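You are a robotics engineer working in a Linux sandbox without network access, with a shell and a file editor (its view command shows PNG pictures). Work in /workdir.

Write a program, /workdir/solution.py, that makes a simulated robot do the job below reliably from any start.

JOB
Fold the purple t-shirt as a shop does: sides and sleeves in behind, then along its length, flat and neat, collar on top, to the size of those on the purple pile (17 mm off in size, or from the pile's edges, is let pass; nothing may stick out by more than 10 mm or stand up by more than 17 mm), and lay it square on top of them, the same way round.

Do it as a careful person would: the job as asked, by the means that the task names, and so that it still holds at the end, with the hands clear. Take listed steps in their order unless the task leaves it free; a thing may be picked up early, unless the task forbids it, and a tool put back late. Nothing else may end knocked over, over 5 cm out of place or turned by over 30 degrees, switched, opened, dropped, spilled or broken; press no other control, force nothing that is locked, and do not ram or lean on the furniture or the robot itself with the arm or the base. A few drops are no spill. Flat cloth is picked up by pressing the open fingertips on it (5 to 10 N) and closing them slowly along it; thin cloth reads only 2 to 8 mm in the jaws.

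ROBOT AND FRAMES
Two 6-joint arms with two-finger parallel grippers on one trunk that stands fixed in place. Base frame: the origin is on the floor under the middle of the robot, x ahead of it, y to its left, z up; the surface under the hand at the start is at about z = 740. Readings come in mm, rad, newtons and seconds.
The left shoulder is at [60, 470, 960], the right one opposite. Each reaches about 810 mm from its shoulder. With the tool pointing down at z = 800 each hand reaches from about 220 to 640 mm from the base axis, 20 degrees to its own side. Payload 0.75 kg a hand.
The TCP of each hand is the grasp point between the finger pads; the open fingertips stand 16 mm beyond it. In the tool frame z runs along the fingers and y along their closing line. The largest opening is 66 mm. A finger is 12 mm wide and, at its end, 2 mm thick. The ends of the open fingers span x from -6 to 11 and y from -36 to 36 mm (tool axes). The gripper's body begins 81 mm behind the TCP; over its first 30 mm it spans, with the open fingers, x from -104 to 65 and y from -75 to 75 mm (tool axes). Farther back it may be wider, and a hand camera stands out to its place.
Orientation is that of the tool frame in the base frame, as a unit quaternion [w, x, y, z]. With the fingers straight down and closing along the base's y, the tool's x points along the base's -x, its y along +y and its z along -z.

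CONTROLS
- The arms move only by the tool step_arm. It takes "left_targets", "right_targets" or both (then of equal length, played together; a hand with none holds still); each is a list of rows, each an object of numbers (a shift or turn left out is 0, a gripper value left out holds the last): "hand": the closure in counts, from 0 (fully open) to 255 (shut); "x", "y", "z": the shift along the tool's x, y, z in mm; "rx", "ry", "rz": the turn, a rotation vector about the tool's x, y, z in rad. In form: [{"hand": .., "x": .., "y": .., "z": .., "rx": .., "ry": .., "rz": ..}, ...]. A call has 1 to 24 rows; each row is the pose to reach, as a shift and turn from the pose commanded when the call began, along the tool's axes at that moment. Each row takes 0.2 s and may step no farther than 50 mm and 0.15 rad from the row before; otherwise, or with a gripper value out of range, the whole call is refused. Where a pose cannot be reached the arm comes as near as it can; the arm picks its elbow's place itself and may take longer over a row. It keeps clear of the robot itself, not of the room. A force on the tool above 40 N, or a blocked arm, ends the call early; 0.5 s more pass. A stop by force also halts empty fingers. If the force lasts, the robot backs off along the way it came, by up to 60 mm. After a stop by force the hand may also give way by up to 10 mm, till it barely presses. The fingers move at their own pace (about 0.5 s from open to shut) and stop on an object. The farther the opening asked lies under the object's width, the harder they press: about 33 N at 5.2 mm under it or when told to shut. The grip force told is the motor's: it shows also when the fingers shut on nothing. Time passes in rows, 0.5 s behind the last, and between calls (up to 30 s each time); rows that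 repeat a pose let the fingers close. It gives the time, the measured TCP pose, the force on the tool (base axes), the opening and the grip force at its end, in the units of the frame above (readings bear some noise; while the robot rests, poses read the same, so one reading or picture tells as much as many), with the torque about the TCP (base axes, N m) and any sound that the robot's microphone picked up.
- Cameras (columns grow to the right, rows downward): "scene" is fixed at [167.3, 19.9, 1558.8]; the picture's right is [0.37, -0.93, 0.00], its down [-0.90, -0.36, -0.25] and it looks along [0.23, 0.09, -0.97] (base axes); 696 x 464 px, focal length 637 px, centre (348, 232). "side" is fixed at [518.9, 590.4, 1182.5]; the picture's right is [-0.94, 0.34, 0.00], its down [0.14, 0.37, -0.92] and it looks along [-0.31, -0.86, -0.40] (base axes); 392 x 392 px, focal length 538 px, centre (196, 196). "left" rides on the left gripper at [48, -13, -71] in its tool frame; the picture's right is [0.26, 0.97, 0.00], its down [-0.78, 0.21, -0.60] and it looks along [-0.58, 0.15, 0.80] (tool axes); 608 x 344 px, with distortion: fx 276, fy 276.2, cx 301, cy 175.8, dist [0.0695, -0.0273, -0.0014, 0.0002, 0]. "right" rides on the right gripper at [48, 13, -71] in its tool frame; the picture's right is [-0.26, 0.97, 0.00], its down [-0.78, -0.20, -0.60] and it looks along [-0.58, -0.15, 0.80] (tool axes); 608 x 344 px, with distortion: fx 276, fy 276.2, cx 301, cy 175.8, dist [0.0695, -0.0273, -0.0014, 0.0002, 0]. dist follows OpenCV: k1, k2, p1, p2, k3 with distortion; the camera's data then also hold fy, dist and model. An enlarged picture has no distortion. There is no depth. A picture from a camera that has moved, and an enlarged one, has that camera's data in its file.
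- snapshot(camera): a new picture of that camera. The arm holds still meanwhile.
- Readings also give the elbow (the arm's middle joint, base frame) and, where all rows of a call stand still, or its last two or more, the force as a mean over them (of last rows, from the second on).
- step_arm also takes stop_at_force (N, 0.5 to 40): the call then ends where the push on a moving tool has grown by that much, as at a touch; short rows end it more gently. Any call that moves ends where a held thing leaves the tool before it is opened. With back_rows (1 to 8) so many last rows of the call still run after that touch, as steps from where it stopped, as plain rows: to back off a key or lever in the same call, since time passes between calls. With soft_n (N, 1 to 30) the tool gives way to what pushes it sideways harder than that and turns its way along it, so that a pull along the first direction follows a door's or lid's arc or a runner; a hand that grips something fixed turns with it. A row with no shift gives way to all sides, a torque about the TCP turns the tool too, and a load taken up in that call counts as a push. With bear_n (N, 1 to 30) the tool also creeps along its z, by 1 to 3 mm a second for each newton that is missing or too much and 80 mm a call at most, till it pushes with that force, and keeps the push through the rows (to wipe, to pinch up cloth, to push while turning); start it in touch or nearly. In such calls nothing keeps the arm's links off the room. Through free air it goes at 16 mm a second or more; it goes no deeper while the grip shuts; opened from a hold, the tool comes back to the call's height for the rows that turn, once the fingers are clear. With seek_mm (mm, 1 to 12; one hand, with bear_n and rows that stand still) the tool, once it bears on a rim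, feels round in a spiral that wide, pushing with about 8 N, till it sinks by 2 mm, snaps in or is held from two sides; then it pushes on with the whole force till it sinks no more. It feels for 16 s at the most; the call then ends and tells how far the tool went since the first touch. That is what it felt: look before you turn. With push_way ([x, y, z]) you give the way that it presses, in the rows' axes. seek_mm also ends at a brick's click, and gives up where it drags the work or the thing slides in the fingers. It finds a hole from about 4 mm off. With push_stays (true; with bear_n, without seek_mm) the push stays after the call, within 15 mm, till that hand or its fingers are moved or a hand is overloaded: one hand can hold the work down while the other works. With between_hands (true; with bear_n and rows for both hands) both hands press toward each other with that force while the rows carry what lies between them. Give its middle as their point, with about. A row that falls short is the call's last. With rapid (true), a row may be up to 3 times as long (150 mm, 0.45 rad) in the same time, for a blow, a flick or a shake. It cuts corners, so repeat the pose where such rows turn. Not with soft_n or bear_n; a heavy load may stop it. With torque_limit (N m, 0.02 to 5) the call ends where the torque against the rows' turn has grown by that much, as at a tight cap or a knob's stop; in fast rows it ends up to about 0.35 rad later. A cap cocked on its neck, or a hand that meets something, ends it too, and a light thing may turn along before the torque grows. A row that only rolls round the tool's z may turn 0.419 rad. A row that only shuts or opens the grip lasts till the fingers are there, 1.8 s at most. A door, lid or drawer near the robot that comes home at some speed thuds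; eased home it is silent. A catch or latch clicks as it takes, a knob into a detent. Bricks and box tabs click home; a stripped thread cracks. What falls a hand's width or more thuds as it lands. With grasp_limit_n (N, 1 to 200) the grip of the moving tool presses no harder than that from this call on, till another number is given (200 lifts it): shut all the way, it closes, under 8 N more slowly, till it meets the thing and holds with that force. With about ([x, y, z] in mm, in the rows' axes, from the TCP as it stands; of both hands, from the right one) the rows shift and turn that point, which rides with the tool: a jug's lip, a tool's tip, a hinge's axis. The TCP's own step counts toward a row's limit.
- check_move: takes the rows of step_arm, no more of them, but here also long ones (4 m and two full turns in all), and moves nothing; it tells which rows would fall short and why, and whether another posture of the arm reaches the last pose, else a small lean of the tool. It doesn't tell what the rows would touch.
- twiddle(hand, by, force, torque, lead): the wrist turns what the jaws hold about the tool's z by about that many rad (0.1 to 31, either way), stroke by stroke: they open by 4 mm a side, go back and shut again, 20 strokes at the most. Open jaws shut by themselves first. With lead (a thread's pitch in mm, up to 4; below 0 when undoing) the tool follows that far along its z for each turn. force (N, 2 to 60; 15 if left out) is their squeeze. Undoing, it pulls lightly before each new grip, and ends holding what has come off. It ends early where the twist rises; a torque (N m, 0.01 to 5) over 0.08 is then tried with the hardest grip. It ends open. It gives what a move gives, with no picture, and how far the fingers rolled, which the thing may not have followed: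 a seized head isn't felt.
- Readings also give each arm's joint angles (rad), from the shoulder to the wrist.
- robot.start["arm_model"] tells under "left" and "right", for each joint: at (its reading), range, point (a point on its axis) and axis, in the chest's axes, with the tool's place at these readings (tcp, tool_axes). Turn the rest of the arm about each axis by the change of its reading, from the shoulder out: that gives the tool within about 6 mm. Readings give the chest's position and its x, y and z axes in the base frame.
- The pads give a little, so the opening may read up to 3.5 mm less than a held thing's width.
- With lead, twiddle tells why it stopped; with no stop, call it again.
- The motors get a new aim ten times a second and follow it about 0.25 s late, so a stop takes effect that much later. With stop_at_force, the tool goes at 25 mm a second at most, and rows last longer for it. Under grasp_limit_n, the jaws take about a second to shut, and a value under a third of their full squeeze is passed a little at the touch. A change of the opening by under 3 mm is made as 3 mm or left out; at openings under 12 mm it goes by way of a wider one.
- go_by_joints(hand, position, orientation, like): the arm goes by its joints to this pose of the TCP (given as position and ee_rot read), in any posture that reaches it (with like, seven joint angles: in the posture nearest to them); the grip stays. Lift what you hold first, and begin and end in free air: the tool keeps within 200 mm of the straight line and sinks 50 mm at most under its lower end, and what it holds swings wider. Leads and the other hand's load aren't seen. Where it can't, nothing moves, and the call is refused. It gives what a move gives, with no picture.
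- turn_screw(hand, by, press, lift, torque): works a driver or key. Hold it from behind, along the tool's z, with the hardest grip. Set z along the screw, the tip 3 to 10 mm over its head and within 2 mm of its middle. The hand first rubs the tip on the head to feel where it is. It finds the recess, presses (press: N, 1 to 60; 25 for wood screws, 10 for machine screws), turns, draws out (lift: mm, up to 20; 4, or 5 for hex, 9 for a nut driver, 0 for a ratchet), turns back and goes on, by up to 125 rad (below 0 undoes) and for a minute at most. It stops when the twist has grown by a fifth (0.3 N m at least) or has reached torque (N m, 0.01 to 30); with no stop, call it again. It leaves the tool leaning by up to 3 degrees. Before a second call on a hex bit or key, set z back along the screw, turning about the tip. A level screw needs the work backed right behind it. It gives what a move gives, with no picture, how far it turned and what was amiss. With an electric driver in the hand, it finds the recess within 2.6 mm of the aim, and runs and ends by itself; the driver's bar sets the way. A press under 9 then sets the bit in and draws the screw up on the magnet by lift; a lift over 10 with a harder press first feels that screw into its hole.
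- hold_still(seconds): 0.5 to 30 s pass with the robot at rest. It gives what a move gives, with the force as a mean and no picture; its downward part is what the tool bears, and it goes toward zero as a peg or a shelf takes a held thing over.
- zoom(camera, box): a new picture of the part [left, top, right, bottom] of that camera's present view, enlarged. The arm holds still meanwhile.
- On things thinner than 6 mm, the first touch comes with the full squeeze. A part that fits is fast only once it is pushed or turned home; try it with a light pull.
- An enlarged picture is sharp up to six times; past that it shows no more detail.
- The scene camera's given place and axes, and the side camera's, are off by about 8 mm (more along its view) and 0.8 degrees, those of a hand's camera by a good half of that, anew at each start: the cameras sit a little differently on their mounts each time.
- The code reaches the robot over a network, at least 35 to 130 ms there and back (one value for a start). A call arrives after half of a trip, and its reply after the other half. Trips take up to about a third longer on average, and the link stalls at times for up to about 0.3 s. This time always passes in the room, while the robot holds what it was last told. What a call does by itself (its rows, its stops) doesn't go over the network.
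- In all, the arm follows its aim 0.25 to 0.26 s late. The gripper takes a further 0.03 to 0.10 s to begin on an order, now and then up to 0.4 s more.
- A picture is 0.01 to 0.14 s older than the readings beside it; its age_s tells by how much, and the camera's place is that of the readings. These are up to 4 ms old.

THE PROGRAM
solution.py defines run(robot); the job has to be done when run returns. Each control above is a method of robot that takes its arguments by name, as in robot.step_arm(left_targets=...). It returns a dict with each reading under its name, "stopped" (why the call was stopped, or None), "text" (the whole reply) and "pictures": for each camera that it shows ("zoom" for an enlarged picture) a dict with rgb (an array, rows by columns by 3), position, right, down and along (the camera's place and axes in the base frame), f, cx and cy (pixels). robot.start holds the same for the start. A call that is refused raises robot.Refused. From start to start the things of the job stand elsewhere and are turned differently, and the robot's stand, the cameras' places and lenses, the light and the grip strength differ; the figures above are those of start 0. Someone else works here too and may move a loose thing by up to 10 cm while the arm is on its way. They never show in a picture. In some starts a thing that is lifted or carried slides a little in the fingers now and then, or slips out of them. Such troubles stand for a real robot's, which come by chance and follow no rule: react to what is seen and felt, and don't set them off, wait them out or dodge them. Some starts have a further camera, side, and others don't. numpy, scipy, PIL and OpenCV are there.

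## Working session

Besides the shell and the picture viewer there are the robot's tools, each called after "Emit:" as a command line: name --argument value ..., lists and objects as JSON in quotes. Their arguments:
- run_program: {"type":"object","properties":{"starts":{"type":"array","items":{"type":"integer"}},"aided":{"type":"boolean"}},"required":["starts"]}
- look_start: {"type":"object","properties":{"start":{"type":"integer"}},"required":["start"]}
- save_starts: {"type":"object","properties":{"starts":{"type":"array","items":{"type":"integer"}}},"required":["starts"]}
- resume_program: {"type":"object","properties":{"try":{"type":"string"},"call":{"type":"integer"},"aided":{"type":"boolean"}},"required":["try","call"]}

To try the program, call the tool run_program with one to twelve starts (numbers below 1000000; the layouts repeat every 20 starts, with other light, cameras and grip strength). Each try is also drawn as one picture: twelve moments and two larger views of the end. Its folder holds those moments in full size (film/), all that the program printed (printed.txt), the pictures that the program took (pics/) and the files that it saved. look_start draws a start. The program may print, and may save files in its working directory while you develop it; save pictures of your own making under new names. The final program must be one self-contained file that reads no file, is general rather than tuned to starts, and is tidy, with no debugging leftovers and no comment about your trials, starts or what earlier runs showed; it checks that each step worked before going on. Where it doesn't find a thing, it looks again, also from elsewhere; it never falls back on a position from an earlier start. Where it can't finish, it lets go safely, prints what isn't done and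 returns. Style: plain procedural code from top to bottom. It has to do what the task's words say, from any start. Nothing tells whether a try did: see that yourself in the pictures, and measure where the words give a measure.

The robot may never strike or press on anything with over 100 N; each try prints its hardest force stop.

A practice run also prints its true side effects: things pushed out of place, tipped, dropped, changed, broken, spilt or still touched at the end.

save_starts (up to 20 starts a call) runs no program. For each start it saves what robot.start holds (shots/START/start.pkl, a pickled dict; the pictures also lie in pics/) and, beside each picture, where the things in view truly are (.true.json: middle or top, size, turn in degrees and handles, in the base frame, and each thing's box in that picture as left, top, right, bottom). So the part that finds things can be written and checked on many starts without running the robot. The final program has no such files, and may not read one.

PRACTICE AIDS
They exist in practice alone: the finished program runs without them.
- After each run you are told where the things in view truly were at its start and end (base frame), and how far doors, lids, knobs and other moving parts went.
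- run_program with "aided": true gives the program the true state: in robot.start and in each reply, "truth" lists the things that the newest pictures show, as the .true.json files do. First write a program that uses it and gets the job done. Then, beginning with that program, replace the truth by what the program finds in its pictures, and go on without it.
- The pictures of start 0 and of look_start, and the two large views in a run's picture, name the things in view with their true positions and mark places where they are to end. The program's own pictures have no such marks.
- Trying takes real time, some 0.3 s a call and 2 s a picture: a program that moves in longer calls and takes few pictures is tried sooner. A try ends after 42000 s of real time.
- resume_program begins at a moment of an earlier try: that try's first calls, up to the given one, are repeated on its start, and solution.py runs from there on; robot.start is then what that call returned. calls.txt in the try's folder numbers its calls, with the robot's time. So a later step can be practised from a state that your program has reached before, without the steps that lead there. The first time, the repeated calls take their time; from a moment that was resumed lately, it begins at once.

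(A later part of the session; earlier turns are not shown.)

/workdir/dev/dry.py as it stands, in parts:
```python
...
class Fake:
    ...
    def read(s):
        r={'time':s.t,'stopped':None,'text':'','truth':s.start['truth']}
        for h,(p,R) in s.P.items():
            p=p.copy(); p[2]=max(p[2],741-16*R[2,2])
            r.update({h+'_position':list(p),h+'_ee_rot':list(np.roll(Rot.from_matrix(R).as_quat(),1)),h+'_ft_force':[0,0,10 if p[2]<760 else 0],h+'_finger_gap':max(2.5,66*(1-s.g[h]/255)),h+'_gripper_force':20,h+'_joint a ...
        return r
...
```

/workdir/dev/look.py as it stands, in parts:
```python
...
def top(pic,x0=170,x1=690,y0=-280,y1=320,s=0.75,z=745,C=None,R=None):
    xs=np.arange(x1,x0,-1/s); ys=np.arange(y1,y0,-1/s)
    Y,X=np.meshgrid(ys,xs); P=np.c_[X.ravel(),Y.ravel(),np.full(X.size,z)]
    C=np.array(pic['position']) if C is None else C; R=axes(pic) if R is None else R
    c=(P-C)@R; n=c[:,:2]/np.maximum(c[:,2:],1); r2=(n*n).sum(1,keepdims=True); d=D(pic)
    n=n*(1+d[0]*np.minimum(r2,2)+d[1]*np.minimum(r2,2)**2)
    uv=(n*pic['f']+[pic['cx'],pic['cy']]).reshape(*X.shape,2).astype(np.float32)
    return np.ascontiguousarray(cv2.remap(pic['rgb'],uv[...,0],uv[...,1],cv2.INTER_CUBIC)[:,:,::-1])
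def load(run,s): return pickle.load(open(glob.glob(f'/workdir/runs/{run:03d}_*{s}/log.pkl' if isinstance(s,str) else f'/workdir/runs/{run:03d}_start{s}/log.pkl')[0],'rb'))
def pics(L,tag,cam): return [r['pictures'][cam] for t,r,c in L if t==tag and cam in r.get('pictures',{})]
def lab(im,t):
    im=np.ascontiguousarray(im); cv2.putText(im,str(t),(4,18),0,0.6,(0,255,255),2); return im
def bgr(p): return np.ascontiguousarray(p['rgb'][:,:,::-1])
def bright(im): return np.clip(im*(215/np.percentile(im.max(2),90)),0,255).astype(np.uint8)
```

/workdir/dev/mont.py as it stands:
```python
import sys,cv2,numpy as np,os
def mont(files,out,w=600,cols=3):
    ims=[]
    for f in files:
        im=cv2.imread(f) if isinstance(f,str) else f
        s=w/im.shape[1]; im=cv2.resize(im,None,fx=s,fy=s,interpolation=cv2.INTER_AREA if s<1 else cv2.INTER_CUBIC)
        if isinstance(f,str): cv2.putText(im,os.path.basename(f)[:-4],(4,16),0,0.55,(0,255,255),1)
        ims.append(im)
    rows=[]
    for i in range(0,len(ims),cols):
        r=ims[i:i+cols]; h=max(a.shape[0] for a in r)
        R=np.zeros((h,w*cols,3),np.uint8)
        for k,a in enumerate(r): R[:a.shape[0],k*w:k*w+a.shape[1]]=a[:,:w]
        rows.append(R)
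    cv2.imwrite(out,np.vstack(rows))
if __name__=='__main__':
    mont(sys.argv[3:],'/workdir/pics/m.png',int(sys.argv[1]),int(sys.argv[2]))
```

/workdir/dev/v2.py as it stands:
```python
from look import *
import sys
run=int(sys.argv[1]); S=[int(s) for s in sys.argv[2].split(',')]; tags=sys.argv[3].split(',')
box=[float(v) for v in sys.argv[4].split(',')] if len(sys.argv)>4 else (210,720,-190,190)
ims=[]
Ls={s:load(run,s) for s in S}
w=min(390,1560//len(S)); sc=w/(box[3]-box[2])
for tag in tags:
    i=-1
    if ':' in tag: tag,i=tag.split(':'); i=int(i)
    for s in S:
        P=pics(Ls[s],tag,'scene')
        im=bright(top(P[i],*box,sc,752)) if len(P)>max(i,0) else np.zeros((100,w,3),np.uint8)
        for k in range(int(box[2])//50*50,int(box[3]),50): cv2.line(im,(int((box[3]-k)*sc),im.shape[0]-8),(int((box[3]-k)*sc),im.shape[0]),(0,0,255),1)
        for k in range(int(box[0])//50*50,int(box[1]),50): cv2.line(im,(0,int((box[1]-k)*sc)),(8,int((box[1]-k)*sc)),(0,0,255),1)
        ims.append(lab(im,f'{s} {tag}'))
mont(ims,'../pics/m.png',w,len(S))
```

```bash
cd /workdir/dev; for s in 0 1 3 6 7 9 10 16; do echo "== $s"; grep -v '^  ' ../runs/014_start$s/out.txt | grep -v mount | cut -c1-170; done; python3 v2.py 14 0,1,3,6,7,9,10,16 slid:0,side:0,slid:1,slid 200,720,-230,310
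```

```text
== 0
shirt [216.8, 35.8, 0.5]
survey [545.0, 278.5] [545.2, -242.2] [199.1, 18.0] 0.0
shirt [238.8, 92.4, -0.4]
#slid own [[240.0, -73.0], [241.0, 259.0], [585.0, 345.0], [582.0, -159.0]] neck [671.0, 93.0, 742.0] top 748.0 c [470.0, 93.0, 742.0]
corner [0.2, -8.0]
corner [-6.8, -1.6]
shirt [226.3, -42.2, 2.5]
#dragged own [[253.0, -180.0], [223.0, 126.0], [568.0, 223.0], [572.0, -275.0]] neck [659.0, -28.0, 742.0] top 751.0 c [459.0, -31.0, 742.0]
crease [94.8, 97.6, 100.4] 5.4 6.6
#fixed own [[243.0, -62.0], [223.0, 127.0], [569.0, 223.0], [572.0, 8.0]] neck [658.0, -29.0, 742.0] top 781.0 c [457.0, 0.0, 745.0]
shirt [228.0, -41.9, 2.4]
#side own [[241.0, -69.0], [223.0, 127.0], [569.0, 223.0], [563.0, 24.0]] neck [658.0, -29.0, 742.0] top 760.0 c [457.0, -1.0, 744.0]
folded [90.0, 94.8, 99.6] [89.5, 91.5, 93.5]
shirt [224.2, -73.4, 1.1]
#slid own [[251.0, -87.0], [271.0, 113.0], [535.0, 171.0], [561.0, -20.0]] neck [661.0, -63.0, 742.0] top 766.0 c [464.0, -42.0, 746.0]
shirt [229.1, -90.9, 3.0]
#slid own [[262.0, -95.0], [298.0, 101.0], [512.0, 148.0], [562.0, -30.0]] neck [664.0, -64.0, 742.0] top 773.0 c [472.0, -56.0, 747.0]
shirt [234.6, -122.1, 7.1]
#slid own [[281.0, -98.0], [319.0, 95.0], [512.0, 149.0], [564.0, -31.0]] neck [667.0, -64.0, 742.0] top 771.0 c [482.0, -60.0, 747.0]
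corner [-34.0, -25.6]
FAILED Traceback (most recent call last):
<run_path>.Slipped: a corner of the shirt was not where it seemed to be

== 1
shirt [209.0, 21.6, 0.3]
survey [543.1, 280.7] [544.1, -243.9] [197.6, 17.7] 0.1
shirt [234.6, 94.0, 0.2]
#slid own [[245.0, -72.0], [241.0, 260.0], [587.0, 349.0], [584.0, -154.0]] neck [673.0, 97.0, 742.0] top 748.0 c [473.0, 97.0, 742.0]
corner [11.4, 1.0]
corner [-2.2, -4.9]
shirt [228.5, -43.6, 2.1]
#dragged own [[255.0, -181.0], [228.0, 127.0], [574.0, 222.0], [579.0, -276.0]] neck [665.0, -29.0, 742.0] top 755.0 c [464.0, -32.0, 742.0]
crease [83.8, 87.6, 91.4] -5.6 -2.8
#fixed own [[248.0, -76.0], [228.0, 128.0], [574.0, 221.0], [575.0, -1.0]] neck [663.0, -31.0, 742.0] top 774.0 c [462.0, -2.0, 745.0]
shirt [232.4, -44.5, 2.3]
#side own [[244.0, -74.0], [228.0, 128.0], [574.0, 221.0], [564.0, 25.0]] neck [663.0, -31.0, 742.0] top 760.0 c [461.0, -2.0, 744.0]
folded [85.0, 88.0, 91.0] [89.5, 91.5, 93.5]
shirt [223.0, -93.5, 1.8]
#slid own [[247.0, -118.0], [246.0, 87.0], [561.0, 167.0], [562.0, -27.0]] neck [663.0, -80.0, 742.0] top 759.0 c [462.0, -53.0, 744.0]
shirt [233.9, -104.6, 2.9]
#slid own [[269.0, -124.0], [266.0, 78.0], [555.0, 162.0], [572.0, -30.0]] neck [674.0, -75.0, 742.0] top 764.0 c [478.0, -59.0, 745.0]
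shirt [243.0, -100.1, 3.5]
#slid own [[276.0, -119.0], [275.0, 86.0], [563.0, 167.0], [580.0, -22.0]] neck [682.0, -70.0, 742.0] top 765.0 c [486.0, -52.0, 745.0]
corner [-15.9, -1.0]
FAILED Traceback (most recent call last):
<run_path>.Slipped: a corner of the shirt was not where it seemed to be

== 3
shirt [186.8, 28.7, -0.4]
survey [537.1, 283.9] [540.0, -243.9] [192.6, 18.1] 0.3
shirt [234.2, 92.3, -0.5]
#slid own [[248.0, -76.0], [246.0, 256.0], [593.0, 341.0], [579.0, -161.0]] neck [676.0, 87.0, 742.0] top 751.0 c [476.0, 91.0, 742.0]
corner [20.2, 8.8]
corner [-5.2, -7.5]
shirt [222.3, -45.9, 2.7]
#dragged own [[252.0, -185.0], [224.0, 125.0], [568.0, 222.0], [579.0, -279.0]] neck [662.0, -29.0, 742.0] top 751.0 c [460.0, -34.0, 742.0]
crease [91.3, 88.1, 84.8] 1.5 -6.5
#fixed own [[237.0, -85.0], [224.0, 128.0], [569.0, 220.0], [563.0, 5.0]] neck [658.0, -32.0, 742.0] top 779.0 c [455.0, -2.0, 745.0]
shirt [224.9, -44.0, 2.4]
#side own [[229.0, -83.0], [224.0, 128.0], [569.0, 220.0], [550.0, 35.0]] neck [658.0, -32.0, 742.0] top 760.0 c [455.0, -1.0, 744.0]
folded [94.6, 89.0, 83.5] [89.5, 91.5, 93.5]
shirt [229.5, -103.6, 2.9]
#slid own [[244.0, -140.0], [243.0, 78.0], [572.0, 164.0], [555.0, -22.0]] neck [666.0, -86.0, 742.0] top 758.0 c [466.0, -58.0, 744.0]
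shirt [258.8, -109.6, 5.7]
#slid own [[265.0, -150.0], [244.0, 66.0], [585.0, 171.0], [566.0, -16.0]] neck [680.0, -78.0, 742.0] top 757.0 c [479.0, -55.0, 744.0]
corner [8.2, 2.0]
corner [-2.9, 6.6]
shirt [206.5, 26.9, -2.1]
#dragged own [[217.0, -10.0], [247.0, 177.0], [585.0, 260.0], [544.0, 81.0]] neck [648.0, 5.0, 742.0] top 761.0 c [449.0, 54.0, 744.0]
crease [46.8, 76.4, 105.9] -36.5 -5.7
#fixed own [[214.0, -19.0], [219.0, 62.0], [547.0, -10.0], [532.0, 44.0]] neck [640.0, 18.0, 742.0] top 778.0 c [437.0, 21.0, 749.0]
shirt [197.6, 16.6, 0.5]
#side own [[214.0, -19.0], [214.0, 66.0], [547.0, -23.0], [532.0, 45.0]] neck [640.0, 18.0, 742.0] top 773.0 c [437.0, 21.0, 749.0]
folded [67.5, 79.1, 90.6] [84.4, 94.0, 103.5]
strip [197.7, 2.7, 2.7] [161.7, 167.3, 172.9] nan 447.5
== 6
shirt [198.9, 24.1, 1.1]
survey [544.2, 279.7] [544.5, -241.5] [198.4, 18.9] 0.0
shirt [235.3, 96.0, -0.6]
#slid own [[238.0, -71.0], [240.0, 262.0], [585.0, 347.0], [579.0, -158.0]] neck [670.0, 93.0, 742.0] top 748.0 c [469.0, 95.0, 742.0]
corner [7.5, -5.2]
corner [-4.8, -0.8]
shirt [231.8, -41.2, 1.7]
#dragged own [[255.0, -180.0], [227.0, 129.0], [573.0, 222.0], [575.0, -275.0]] neck [662.0, -30.0, 742.0] top 753.0 c [462.0, -32.0, 742.0]
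crease [86.4, 93.7, 101.0] -2.8 5.4
#fixed own [[250.0, -75.0], [227.0, 129.0], [573.0, 222.0], [580.0, 2.0]] neck [662.0, -30.0, 742.0] top 778.0 c [461.0, -3.0, 745.0]
shirt [234.1, -42.2, 2.1]
#side own [[242.0, -73.0], [227.0, 129.0], [573.0, 222.0], [572.0, 9.0]] neck [662.0, -30.0, 742.0] top 764.0 c [461.0, -3.0, 744.0]
folded [87.0, 92.9, 98.8] [89.5, 91.5, 93.5]
shirt [220.9, -77.7, -1.2]
#slid own [[242.0, -107.0], [251.0, 99.0], [564.0, 163.0], [570.0, -45.0]] neck [660.0, -86.0, 742.0] top 764.0 c [461.0, -54.0, 745.0]
shirt [224.9, -87.3, -0.7]
#slid own [[248.0, -116.0], [275.0, 91.0], [541.0, 145.0], [570.0, -51.0]] neck [663.0, -89.0, 742.0] top 769.0 c [467.0, -67.0, 746.0]
corner [-30.4, -18.2]
FAILED Traceback (most recent call last):
<run_path>.Slipped: a corner of the shirt was not where it seemed to be

== 7
shirt [189.3, 21.3, 0.2]
survey [539.4, 282.4] [540.3, -241.6] [193.8, 19.9] 0.1
shirt [233.8, 88.0, 1.5]
#slid own [[255.0, -80.0], [242.0, 252.0], [586.0, 349.0], [594.0, -153.0]] neck [678.0, 100.0, 742.0] top 749.0 c [478.0, 95.0, 742.0]
corner [19.7, 4.9]
corner [0.1, -4.9]
shirt [228.3, -37.3, 1.5]
#dragged own [[256.0, -183.0], [235.0, 131.0], [580.0, 223.0], [584.0, -279.0]] neck [670.0, -29.0, 742.0] top 754.0 c [469.0, -31.0, 742.0]
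crease [87.9, 89.5, 91.1] -1.6 -2.2
#fixed own [[245.0, -78.0], [235.0, 132.0], [582.0, 221.0], [571.0, 1.0]] neck [668.0, -32.0, 742.0] top 766.0 c [466.0, -1.0, 744.0]
shirt [233.5, -38.9, 1.9]
#side own [[242.0, -72.0], [235.0, 132.0], [582.0, 221.0], [567.0, 27.0]] neck [668.0, -32.0, 742.0] top 762.0 c [466.0, 0.0, 744.0]
folded [86.8, 89.7, 92.5] [89.5, 91.5, 93.5]
shirt [217.1, -72.0, 4.7]
#slid own [[245.0, -98.0], [278.0, 111.0], [520.0, 189.0], [549.0, 1.0]] neck [660.0, -34.0, 742.0] top 770.0 c [461.0, -29.0, 746.0]
shirt [228.6, -104.7, 9.0]
#slid own [[271.0, -91.0], [330.0, 103.0], [505.0, 171.0], [560.0, -8.0]] neck [668.0, -32.0, 742.0] top 781.0 c [479.0, -41.0, 746.0]
shirt [247.6, -102.9, 9.6]
#slid own [[299.0, -72.0], [375.0, 116.0], [523.0, 176.0], [581.0, -1.0]] neck [686.0, -27.0, 742.0] top 794.0 c [503.0, -33.0, 747.0]
corner [-26.4, -25.6]
FAILED Traceback (most recent call last):
<run_path>.Slipped: a corner of the shirt was not where it seemed to be

== 9
shirt [187.1, 26.6, -0.7]
survey [542.7, 279.6] [545.8, -237.8] [198.3, 18.8] 0.3
shirt [233.5, 92.2, 0.2]
#slid own [[240.0, -75.0], [238.0, 258.0], [584.0, 345.0], [581.0, -159.0]] neck [670.0, 93.0, 742.0] top 748.0 c [469.0, 93.0, 742.0]
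corner [7.6, -1.9]
corner [-2.8, -2.4]
shirt [229.6, -42.3, 2.0]
#dragged own [[254.0, -182.0], [230.0, 127.0], [577.0, 219.0], [576.0, -279.0]] neck [665.0, -34.0, 742.0] top 754.0 c [464.0, -35.0, 742.0]
crease [88.7, 91.4, 94.2] -0.8 0.4
#fixed own [[247.0, -77.0], [230.0, 127.0], [577.0, 218.0], [576.0, -1.0]] neck [663.0, -35.0, 742.0] top 782.0 c [462.0, -4.0, 745.0]
shirt [235.1, -43.1, 2.4]
#side own [[242.0, -76.0], [230.0, 127.0], [577.0, 218.0], [564.0, 20.0]] neck [663.0, -35.0, 742.0] top 759.0 c [462.0, -4.0, 744.0]
folded [89.5, 92.4, 95.3] [89.5, 91.5, 93.5]
shirt [220.1, -76.9, 1.1]
#slid own [[242.0, -100.0], [254.0, 97.0], [545.0, 167.0], [554.0, -26.0]] neck [659.0, -73.0, 742.0] top 766.0 c [459.0, -48.0, 745.0]
shirt [225.1, -91.6, 2.4]
#slid own [[253.0, -107.0], [283.0, 86.0], [523.0, 147.0], [557.0, -36.0]] neck [663.0, -75.0, 742.0] top 775.0 c [467.0, -62.0, 746.0]
shirt [229.6, -112.6, 4.6]
#slid own [[269.0, -112.0], [316.0, 84.0], [517.0, 139.0], [564.0, -38.0]] neck [667.0, -73.0, 742.0] top 771.0 c [479.0, -68.0, 746.0]
corner [-33.4, -28.3]
FAILED Traceback (most recent call last):
<run_path>.Slipped: a corner of the shirt was not where it seemed to be

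== 10
shirt [185.6, 22.9, -0.6]
survey [539.9, 279.4] [542.1, -242.0] [195.0, 17.3] 0.2
shirt [236.6, 89.7, 0.2]
#slid own [[251.0, -78.0], [244.0, 255.0], [590.0, 344.0], [584.0, -158.0]] neck [676.0, 93.0, 742.0] top 749.0 c [476.0, 92.0, 742.0]
corner [15.4, 2.3]
corner [-5.6, -2.5]
shirt [223.8, -47.1, 3.5]
#dragged own [[254.0, -181.0], [221.0, 124.0], [565.0, 224.0], [580.0, -275.0]] neck [660.0, -25.0, 742.0] top 755.0 c [459.0, -32.0, 742.0]
crease [90.6, 91.3, 92.0] 1.0 -1.0
#fixed own [[239.0, -82.0], [221.0, 124.0], [565.0, 224.0], [567.0, 7.0]] neck [658.0, -27.0, 742.0] top 778.0 c [456.0, -1.0, 745.0]
shirt [225.6, -46.2, 3.3]
#side own [[233.0, -81.0], [221.0, 124.0], [565.0, 224.0], [553.0, 29.0]] neck [658.0, -27.0, 742.0] top 759.0 c [456.0, -1.0, 744.0]
folded [93.8, 92.0, 90.2] [89.5, 91.5, 93.5]
shirt [221.6, -94.2, 5.6]
#slid own [[247.0, -102.0], [252.0, 87.0], [534.0, 181.0], [554.0, -6.0]] neck [662.0, -52.0, 742.0] top 763.0 c [463.0, -41.0, 745.0]
shirt [238.8, -111.3, 8.7]
#slid own [[276.0, -97.0], [296.0, 91.0], [530.0, 177.0], [567.0, -4.0]] neck [676.0, -43.0, 742.0] top 769.0 c [484.0, -42.0, 746.0]
shirt [252.8, -100.7, 8.6]
#slid own [[290.0, -91.0], [312.0, 106.0], [549.0, 190.0], [581.0, 6.0]] neck [691.0, -34.0, 742.0] top 770.0 c [499.0, -30.0, 745.0]
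corner [-16.8, -5.7]
FAILED Traceback (most recent call last):
<run_path>.Slipped: a corner of the shirt was not where it seemed to be

== 16
shirt [198.3, 27.6, 0.0]
survey [541.9, 283.9] [498.9, -306.3] [174.9, 6.9] -3.0
shirt [252.4, 94.0, -3.7]
#slid own [[276.0, -56.0], [279.0, 276.0], [625.0, 359.0], [616.0, -144.0]] neck [707.0, 107.0, 742.0] top 748.0 c [507.0, 109.0, 742.0]
corner [25.5, 30.9]
FAILED Traceback (most recent call last):
<run_path>.Slipped: a corner of the shirt was not where it seemed to be
```

View /workdir/pics/m.png

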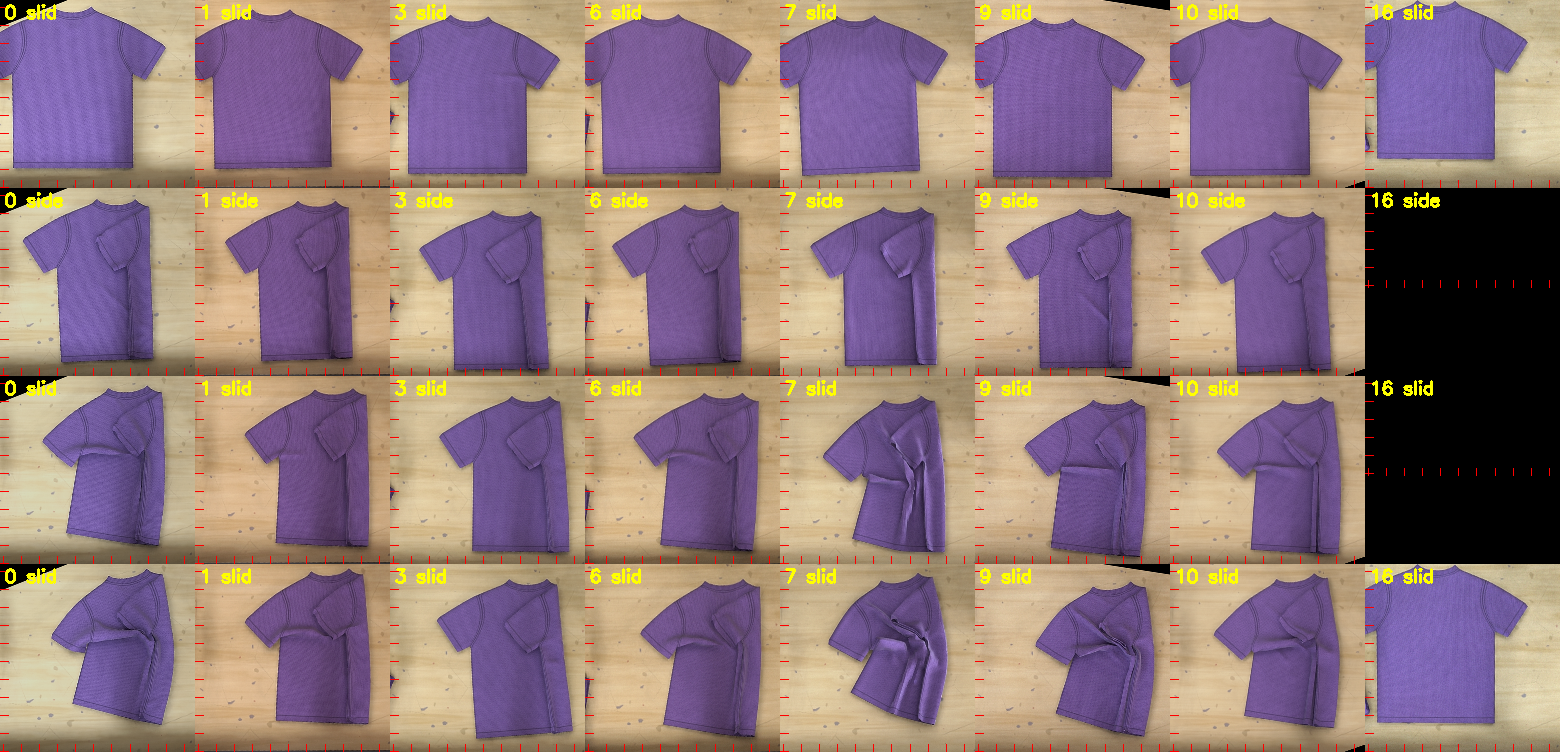

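```bash
cd /workdir/dev; cat > ov.py <<'E'
# overlay of edge points on rectified scene pictures: ov.py RUN START tag[:i],...
from look import *
import sys
g={}; exec(open('/workdir/solution.py').read(),g)
run,s=int(sys.argv[1]),int(sys.argv[2]); L=load(run,s); ims=[]
box=(150,720,-240,320); sc=390/560
for tag in sys.argv[3].split(','):
    i=-1
    if ':' in tag: tag,i=tag.split(':'); i=int(i)
    p=pics(L,tag,'scene')[i]
    im=bright(top(p,*box,sc,744))
    for x,y in g['edge_points'](p,744): cv2.circle(im,(int((box[3]-y)*sc),int((box[1]-x)*sc)),1,(0,255,0),-1)
    ims.append(lab(im,f'{s} {tag}{i}'))
mont(ims,'../pics/m.png',390,4)
E
python3 ov.py 14 3 slid:0,dragged:0,fixed:0,side:0,slid:1,slid:2,dragged:1,side:1; cp ../pics/m.png ../pics/m1.png
grep -h mount ../runs/014_start16/out.txt; head -12 ../runs/014_start16/out.txt
cat > /tmp/a.py <<'E'
import sys; sys.path.insert(0,'/workdir/dev')
from look import *
g={}; exec(open('/workdir/solution.py').read(),g)
ims=[]
for run in (13,14):
    L=load(run,16)
    for h in ('left','right'):
        p=pics(L,'survey',h)[-1]; im=bgr(p)
        for u,v in g['edge_pixels'](p): im[v,u]=(0,255,0)
        ims.append(lab(im,f'{run} {h}'))
mont(ims,'../pics/m.png',608,2)
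E
python3 /tmp/a.py
```

```text
mount left [40.4, -12.6, -66.1] 0.8
mount right [43.2, 10.5, -67.6] 0.6
  t=2.0 survey>withdraw | l [281.1, 310.0, 950.5] e=[1.1, 0.0, 0.5] F=[8, -5, 2] g=66.1 | r [279.2, -306.7, 951.0] e=[-0.8, 3.3, 1.0] F=[8, 5, 2] g=66.1
shirt [198.3, 27.6, 0.0]
  t=4.7 _run_code>survey | l [530.5, 271.7, 852.9] e=[-1.8, 0.1, 2.9] F=[-13, 5, 0] g=66.1 | r [528.1, -213.7, 852.1] e=[-4.2, 2.7, 2.1] F=[-14, -8, -1] g=66.1
  t=5.9 _run_code>survey | l [534.5, 270.1, 791.4] e=[2.2, -1.5, 6.4] F=[1, -1, 4] g=66.1 | r [533.8, -211.3, 791.4] e=[1.4, 5.1, 6.4] F=[1, 2, 4] g=66.1
mount left [40.4, -12.6, -66.1] 0.8
mount right [43.2, 10.5, -67.6] 0.6
survey [541.9, 283.9] [498.9, -306.3] [174.9, 6.9] -3.0
  t=9.8 survey>withdraw | l [282.5, 308.2, 947.1] e=[2.5, -1.8, -2.9] F=[8, -5, -1] g=66.1 | r [282.6, -308.0, 949.1] e=[2.6, 2.0, -0.9] F=[7, 5, 0] g=66.1
  t=13.0 bring_in_reach>slide | l [498.7, 99.5, 742.4] e=[2.5, 1.4, 7.8] F=[-12, 10, 9] g=66.1
  t=14.8 bring_in_reach>slide | l [576.1, 187.2, 742.4] e=[-1.5, -8.0, 7.7] F=[-17, 7, 7] g=65.8
  t=16.0 bring_in_reach>slide | l [561.3, 181.5, 808.2] e=[-3.5, 1.6, -16.5] F=[4, -2, -7] g=66.1
  t=18.4 slide>withdraw | l [283.1, 308.1, 949.5] e=[3.1, -1.9, -0.5] F=[8, -5, -1] g=66.1
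```

View /workdir/pics/m1.png

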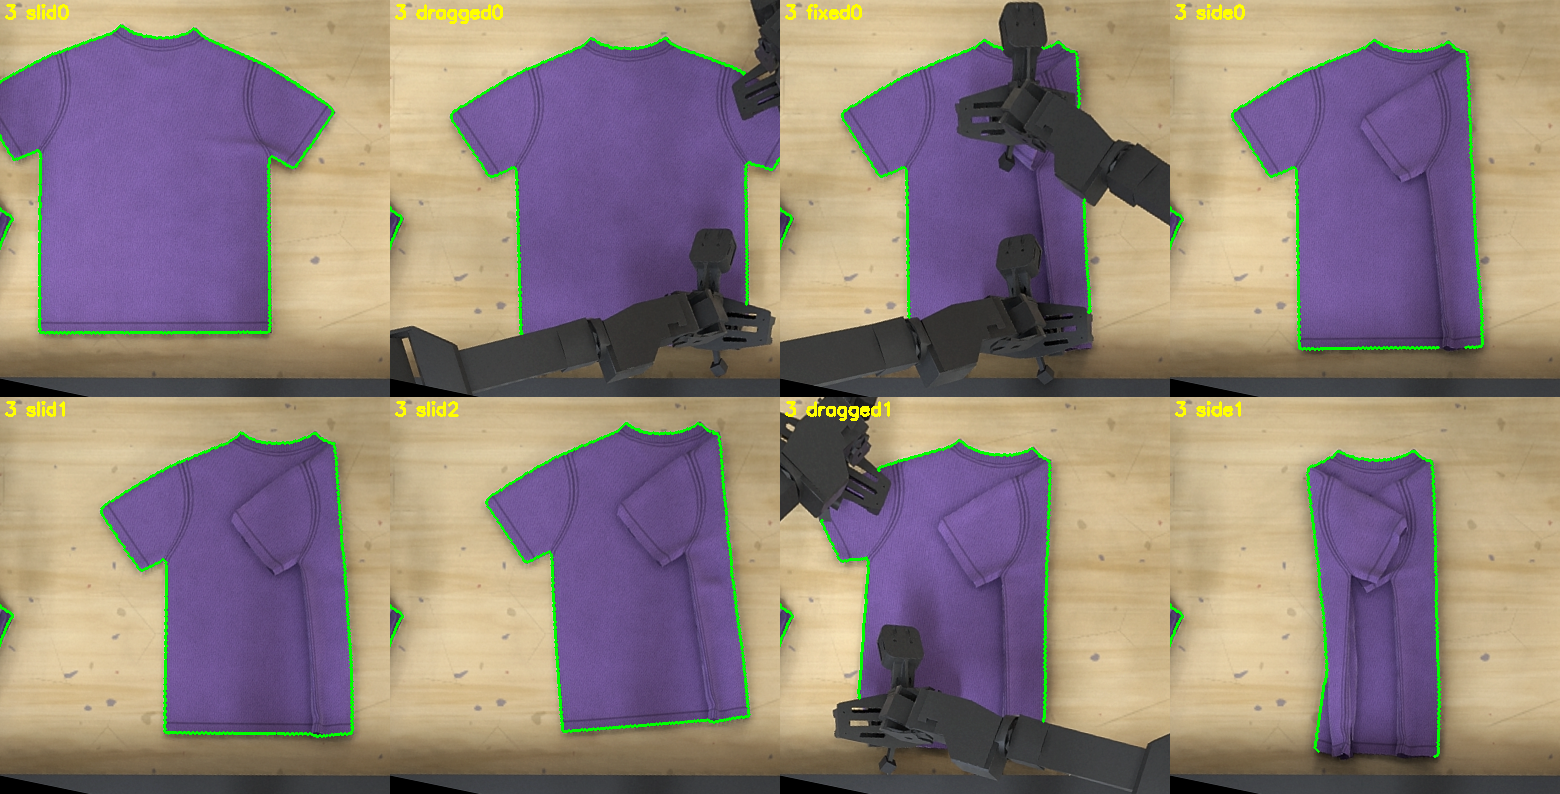

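View /workdir/pics/m.png

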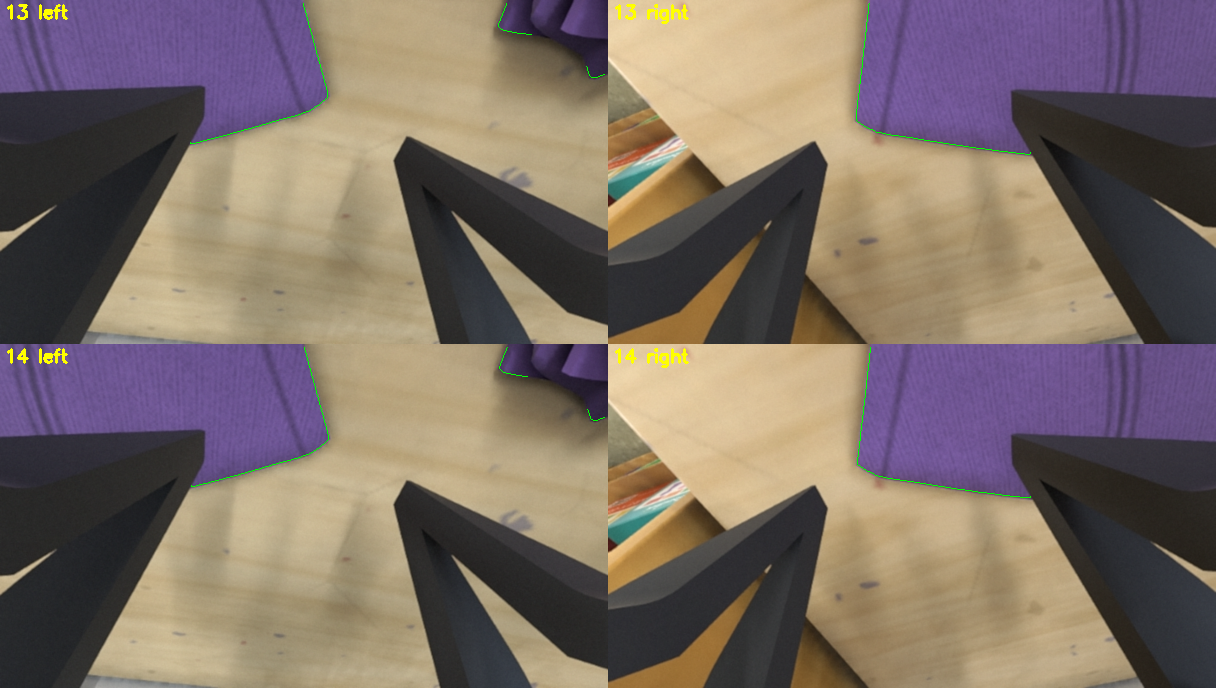

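```bash
cd /workdir/dev; cat > /tmp/a.py <<'E'
import sys; sys.path.insert(0,'/workdir/dev')
from look import *
g={}; exec(open('/workdir/solution.py').read(),g)
L=load(14,3); p=pics(L,'side','scene')[1]
def px(p,x,y,z=743):
    u,v=g['project'](p,[x,y,z],np.array(p['position']),g['camera_axes'](p))[0].round().astype(int)
    return cv2.GaussianBlur(p['rgb'],(0,0),0.8)[v,u] if 0<=v<464 and 0<=u<696 else None
for x in range(180,240,5): print(x,px(p,x,20),px(p,x,-40),px(p,x,150))
for s in range(20):
    st=pickle.load(open(f'/workdir/shots/{s}/start.pkl','rb')); p=st['pictures']['scene']
    print(s,[None if (q:=px(p,x,y)) is None else q.tolist() for x,y in ((195,-200),(205,-200),(215,-200),(240,-200),(215,-100),(240,-100))], np.percentile(p['rgb'].max(2),[2,50]))
E
python3 /tmp/a.py
```

```text
180 [88 76 60] [74 64 50] [92 81 67]
185 [89 78 59] [73 63 49] [103  87  65]
190 [92 80 61] [68 58 46] [108  92  70]
195 [90 78 60] [59 51 41] [113  96  72]
200 [76 66 52] [47 41 32] [111  94  69]
205 [54 47 38] [33 24 34] [111  92  66]
210 [59 45 71] [64 48 81] [116  98  72]
215 [60 44 75] [66 49 83] [130 112  84]
220 [59 45 75] [56 41 71] [141 123  94]
225 [63 47 80] [71 53 91] [149 131 100]
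230 [72 54 93] [72 54 93] [151 133 102]
235 [74 56 97] [75 58 98] [161 144 109]
0 [[72, 76, 81], [121, 105, 79], [134, 115, 85], [161, 141, 106], [56, 48, 44], [86, 65, 109]] [ 37. 130.]
1 [[48, 45, 46], [49, 43, 42], [114, 89, 65], [131, 102, 74], [46, 33, 35], [64, 43, 72]] [ 32. 120.]
2 [[33, 30, 26], [38, 33, 29], [141, 112, 75], [164, 133, 89], [58, 49, 50], [47, 45, 43]] [ 20. 115.]
3 [[114, 96, 70], [122, 102, 74], [130, 109, 80], [166, 145, 109], [71, 52, 87], [81, 61, 102]] [ 35. 123.]
4 [[174, 146, 108], [185, 157, 118], [196, 166, 125], [230, 199, 153], [105, 76, 125], [118, 86, 143]] [ 50. 162.]
5 [[91, 72, 48], [101, 80, 52], [109, 86, 56], [142, 115, 78], [57, 39, 59], [65, 45, 69]] [ 29. 111.]
6 [[52, 51, 51], [96, 78, 59], [116, 91, 62], [149, 121, 86], [62, 42, 68], [73, 51, 83]] [ 37. 143.]
7 [[162, 142, 109], [173, 153, 119], [181, 160, 127], [196, 173, 136], [94, 71, 125], [101, 77, 133]] [ 43. 157.]
8 [[83, 68, 46], [92, 76, 51], [103, 87, 61], [143, 124, 89], [50, 37, 57], [64, 47, 77]] [ 23. 114.]
9 [[136, 111, 84], [145, 120, 90], [152, 125, 92], [183, 156, 120], [80, 56, 99], [89, 63, 110]] [ 43. 148.]
10 [None, None, [154, 128, 95], [190, 164, 128], [72, 52, 88], [82, 60, 102]] [ 40. 146.]
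11 [[162, 135, 87], [188, 157, 103], [202, 170, 113], [234, 209, 149], [116, 84, 122], [126, 91, 138]] [ 50. 141.]
12 [[97, 83, 61], [110, 92, 68], [119, 102, 76], [149, 132, 102], [60, 45, 75], [68, 52, 90]] [ 37. 130.]
13 [[116, 93, 67], [130, 104, 75], [140, 115, 83], [172, 148, 116], [72, 51, 84], [83, 60, 104]] [ 39. 145.]
14 [[69, 65, 62], [67, 63, 62], [64, 55, 49], [79, 69, 65], [81, 57, 93], [94, 69, 111]] [ 29. 140.]
15 [[139, 108, 76], [150, 121, 86], [159, 128, 90], [203, 169, 128], [84, 58, 93], [94, 66, 109]] [ 37. 120.]
16 [[98, 89, 68], [113, 101, 76], [123, 110, 84], [151, 137, 108], [67, 53, 91], [75, 59, 102]] [ 42. 144.]
17 [[84, 68, 50], [95, 77, 56], [100, 83, 60], [136, 116, 91], [57, 41, 68], [60, 43, 78]] [ 26. 109.]
18 [[109, 87, 61], [116, 93, 68], [120, 97, 68], [161, 135, 101], [63, 44, 72], [70, 49, 83]] [ 33. 113.]
19 [[82, 63, 43], [50, 47, 45], [43, 41, 44], [39, 37, 38], [58, 57, 54], [30, 27, 25]] [20. 96.]
```

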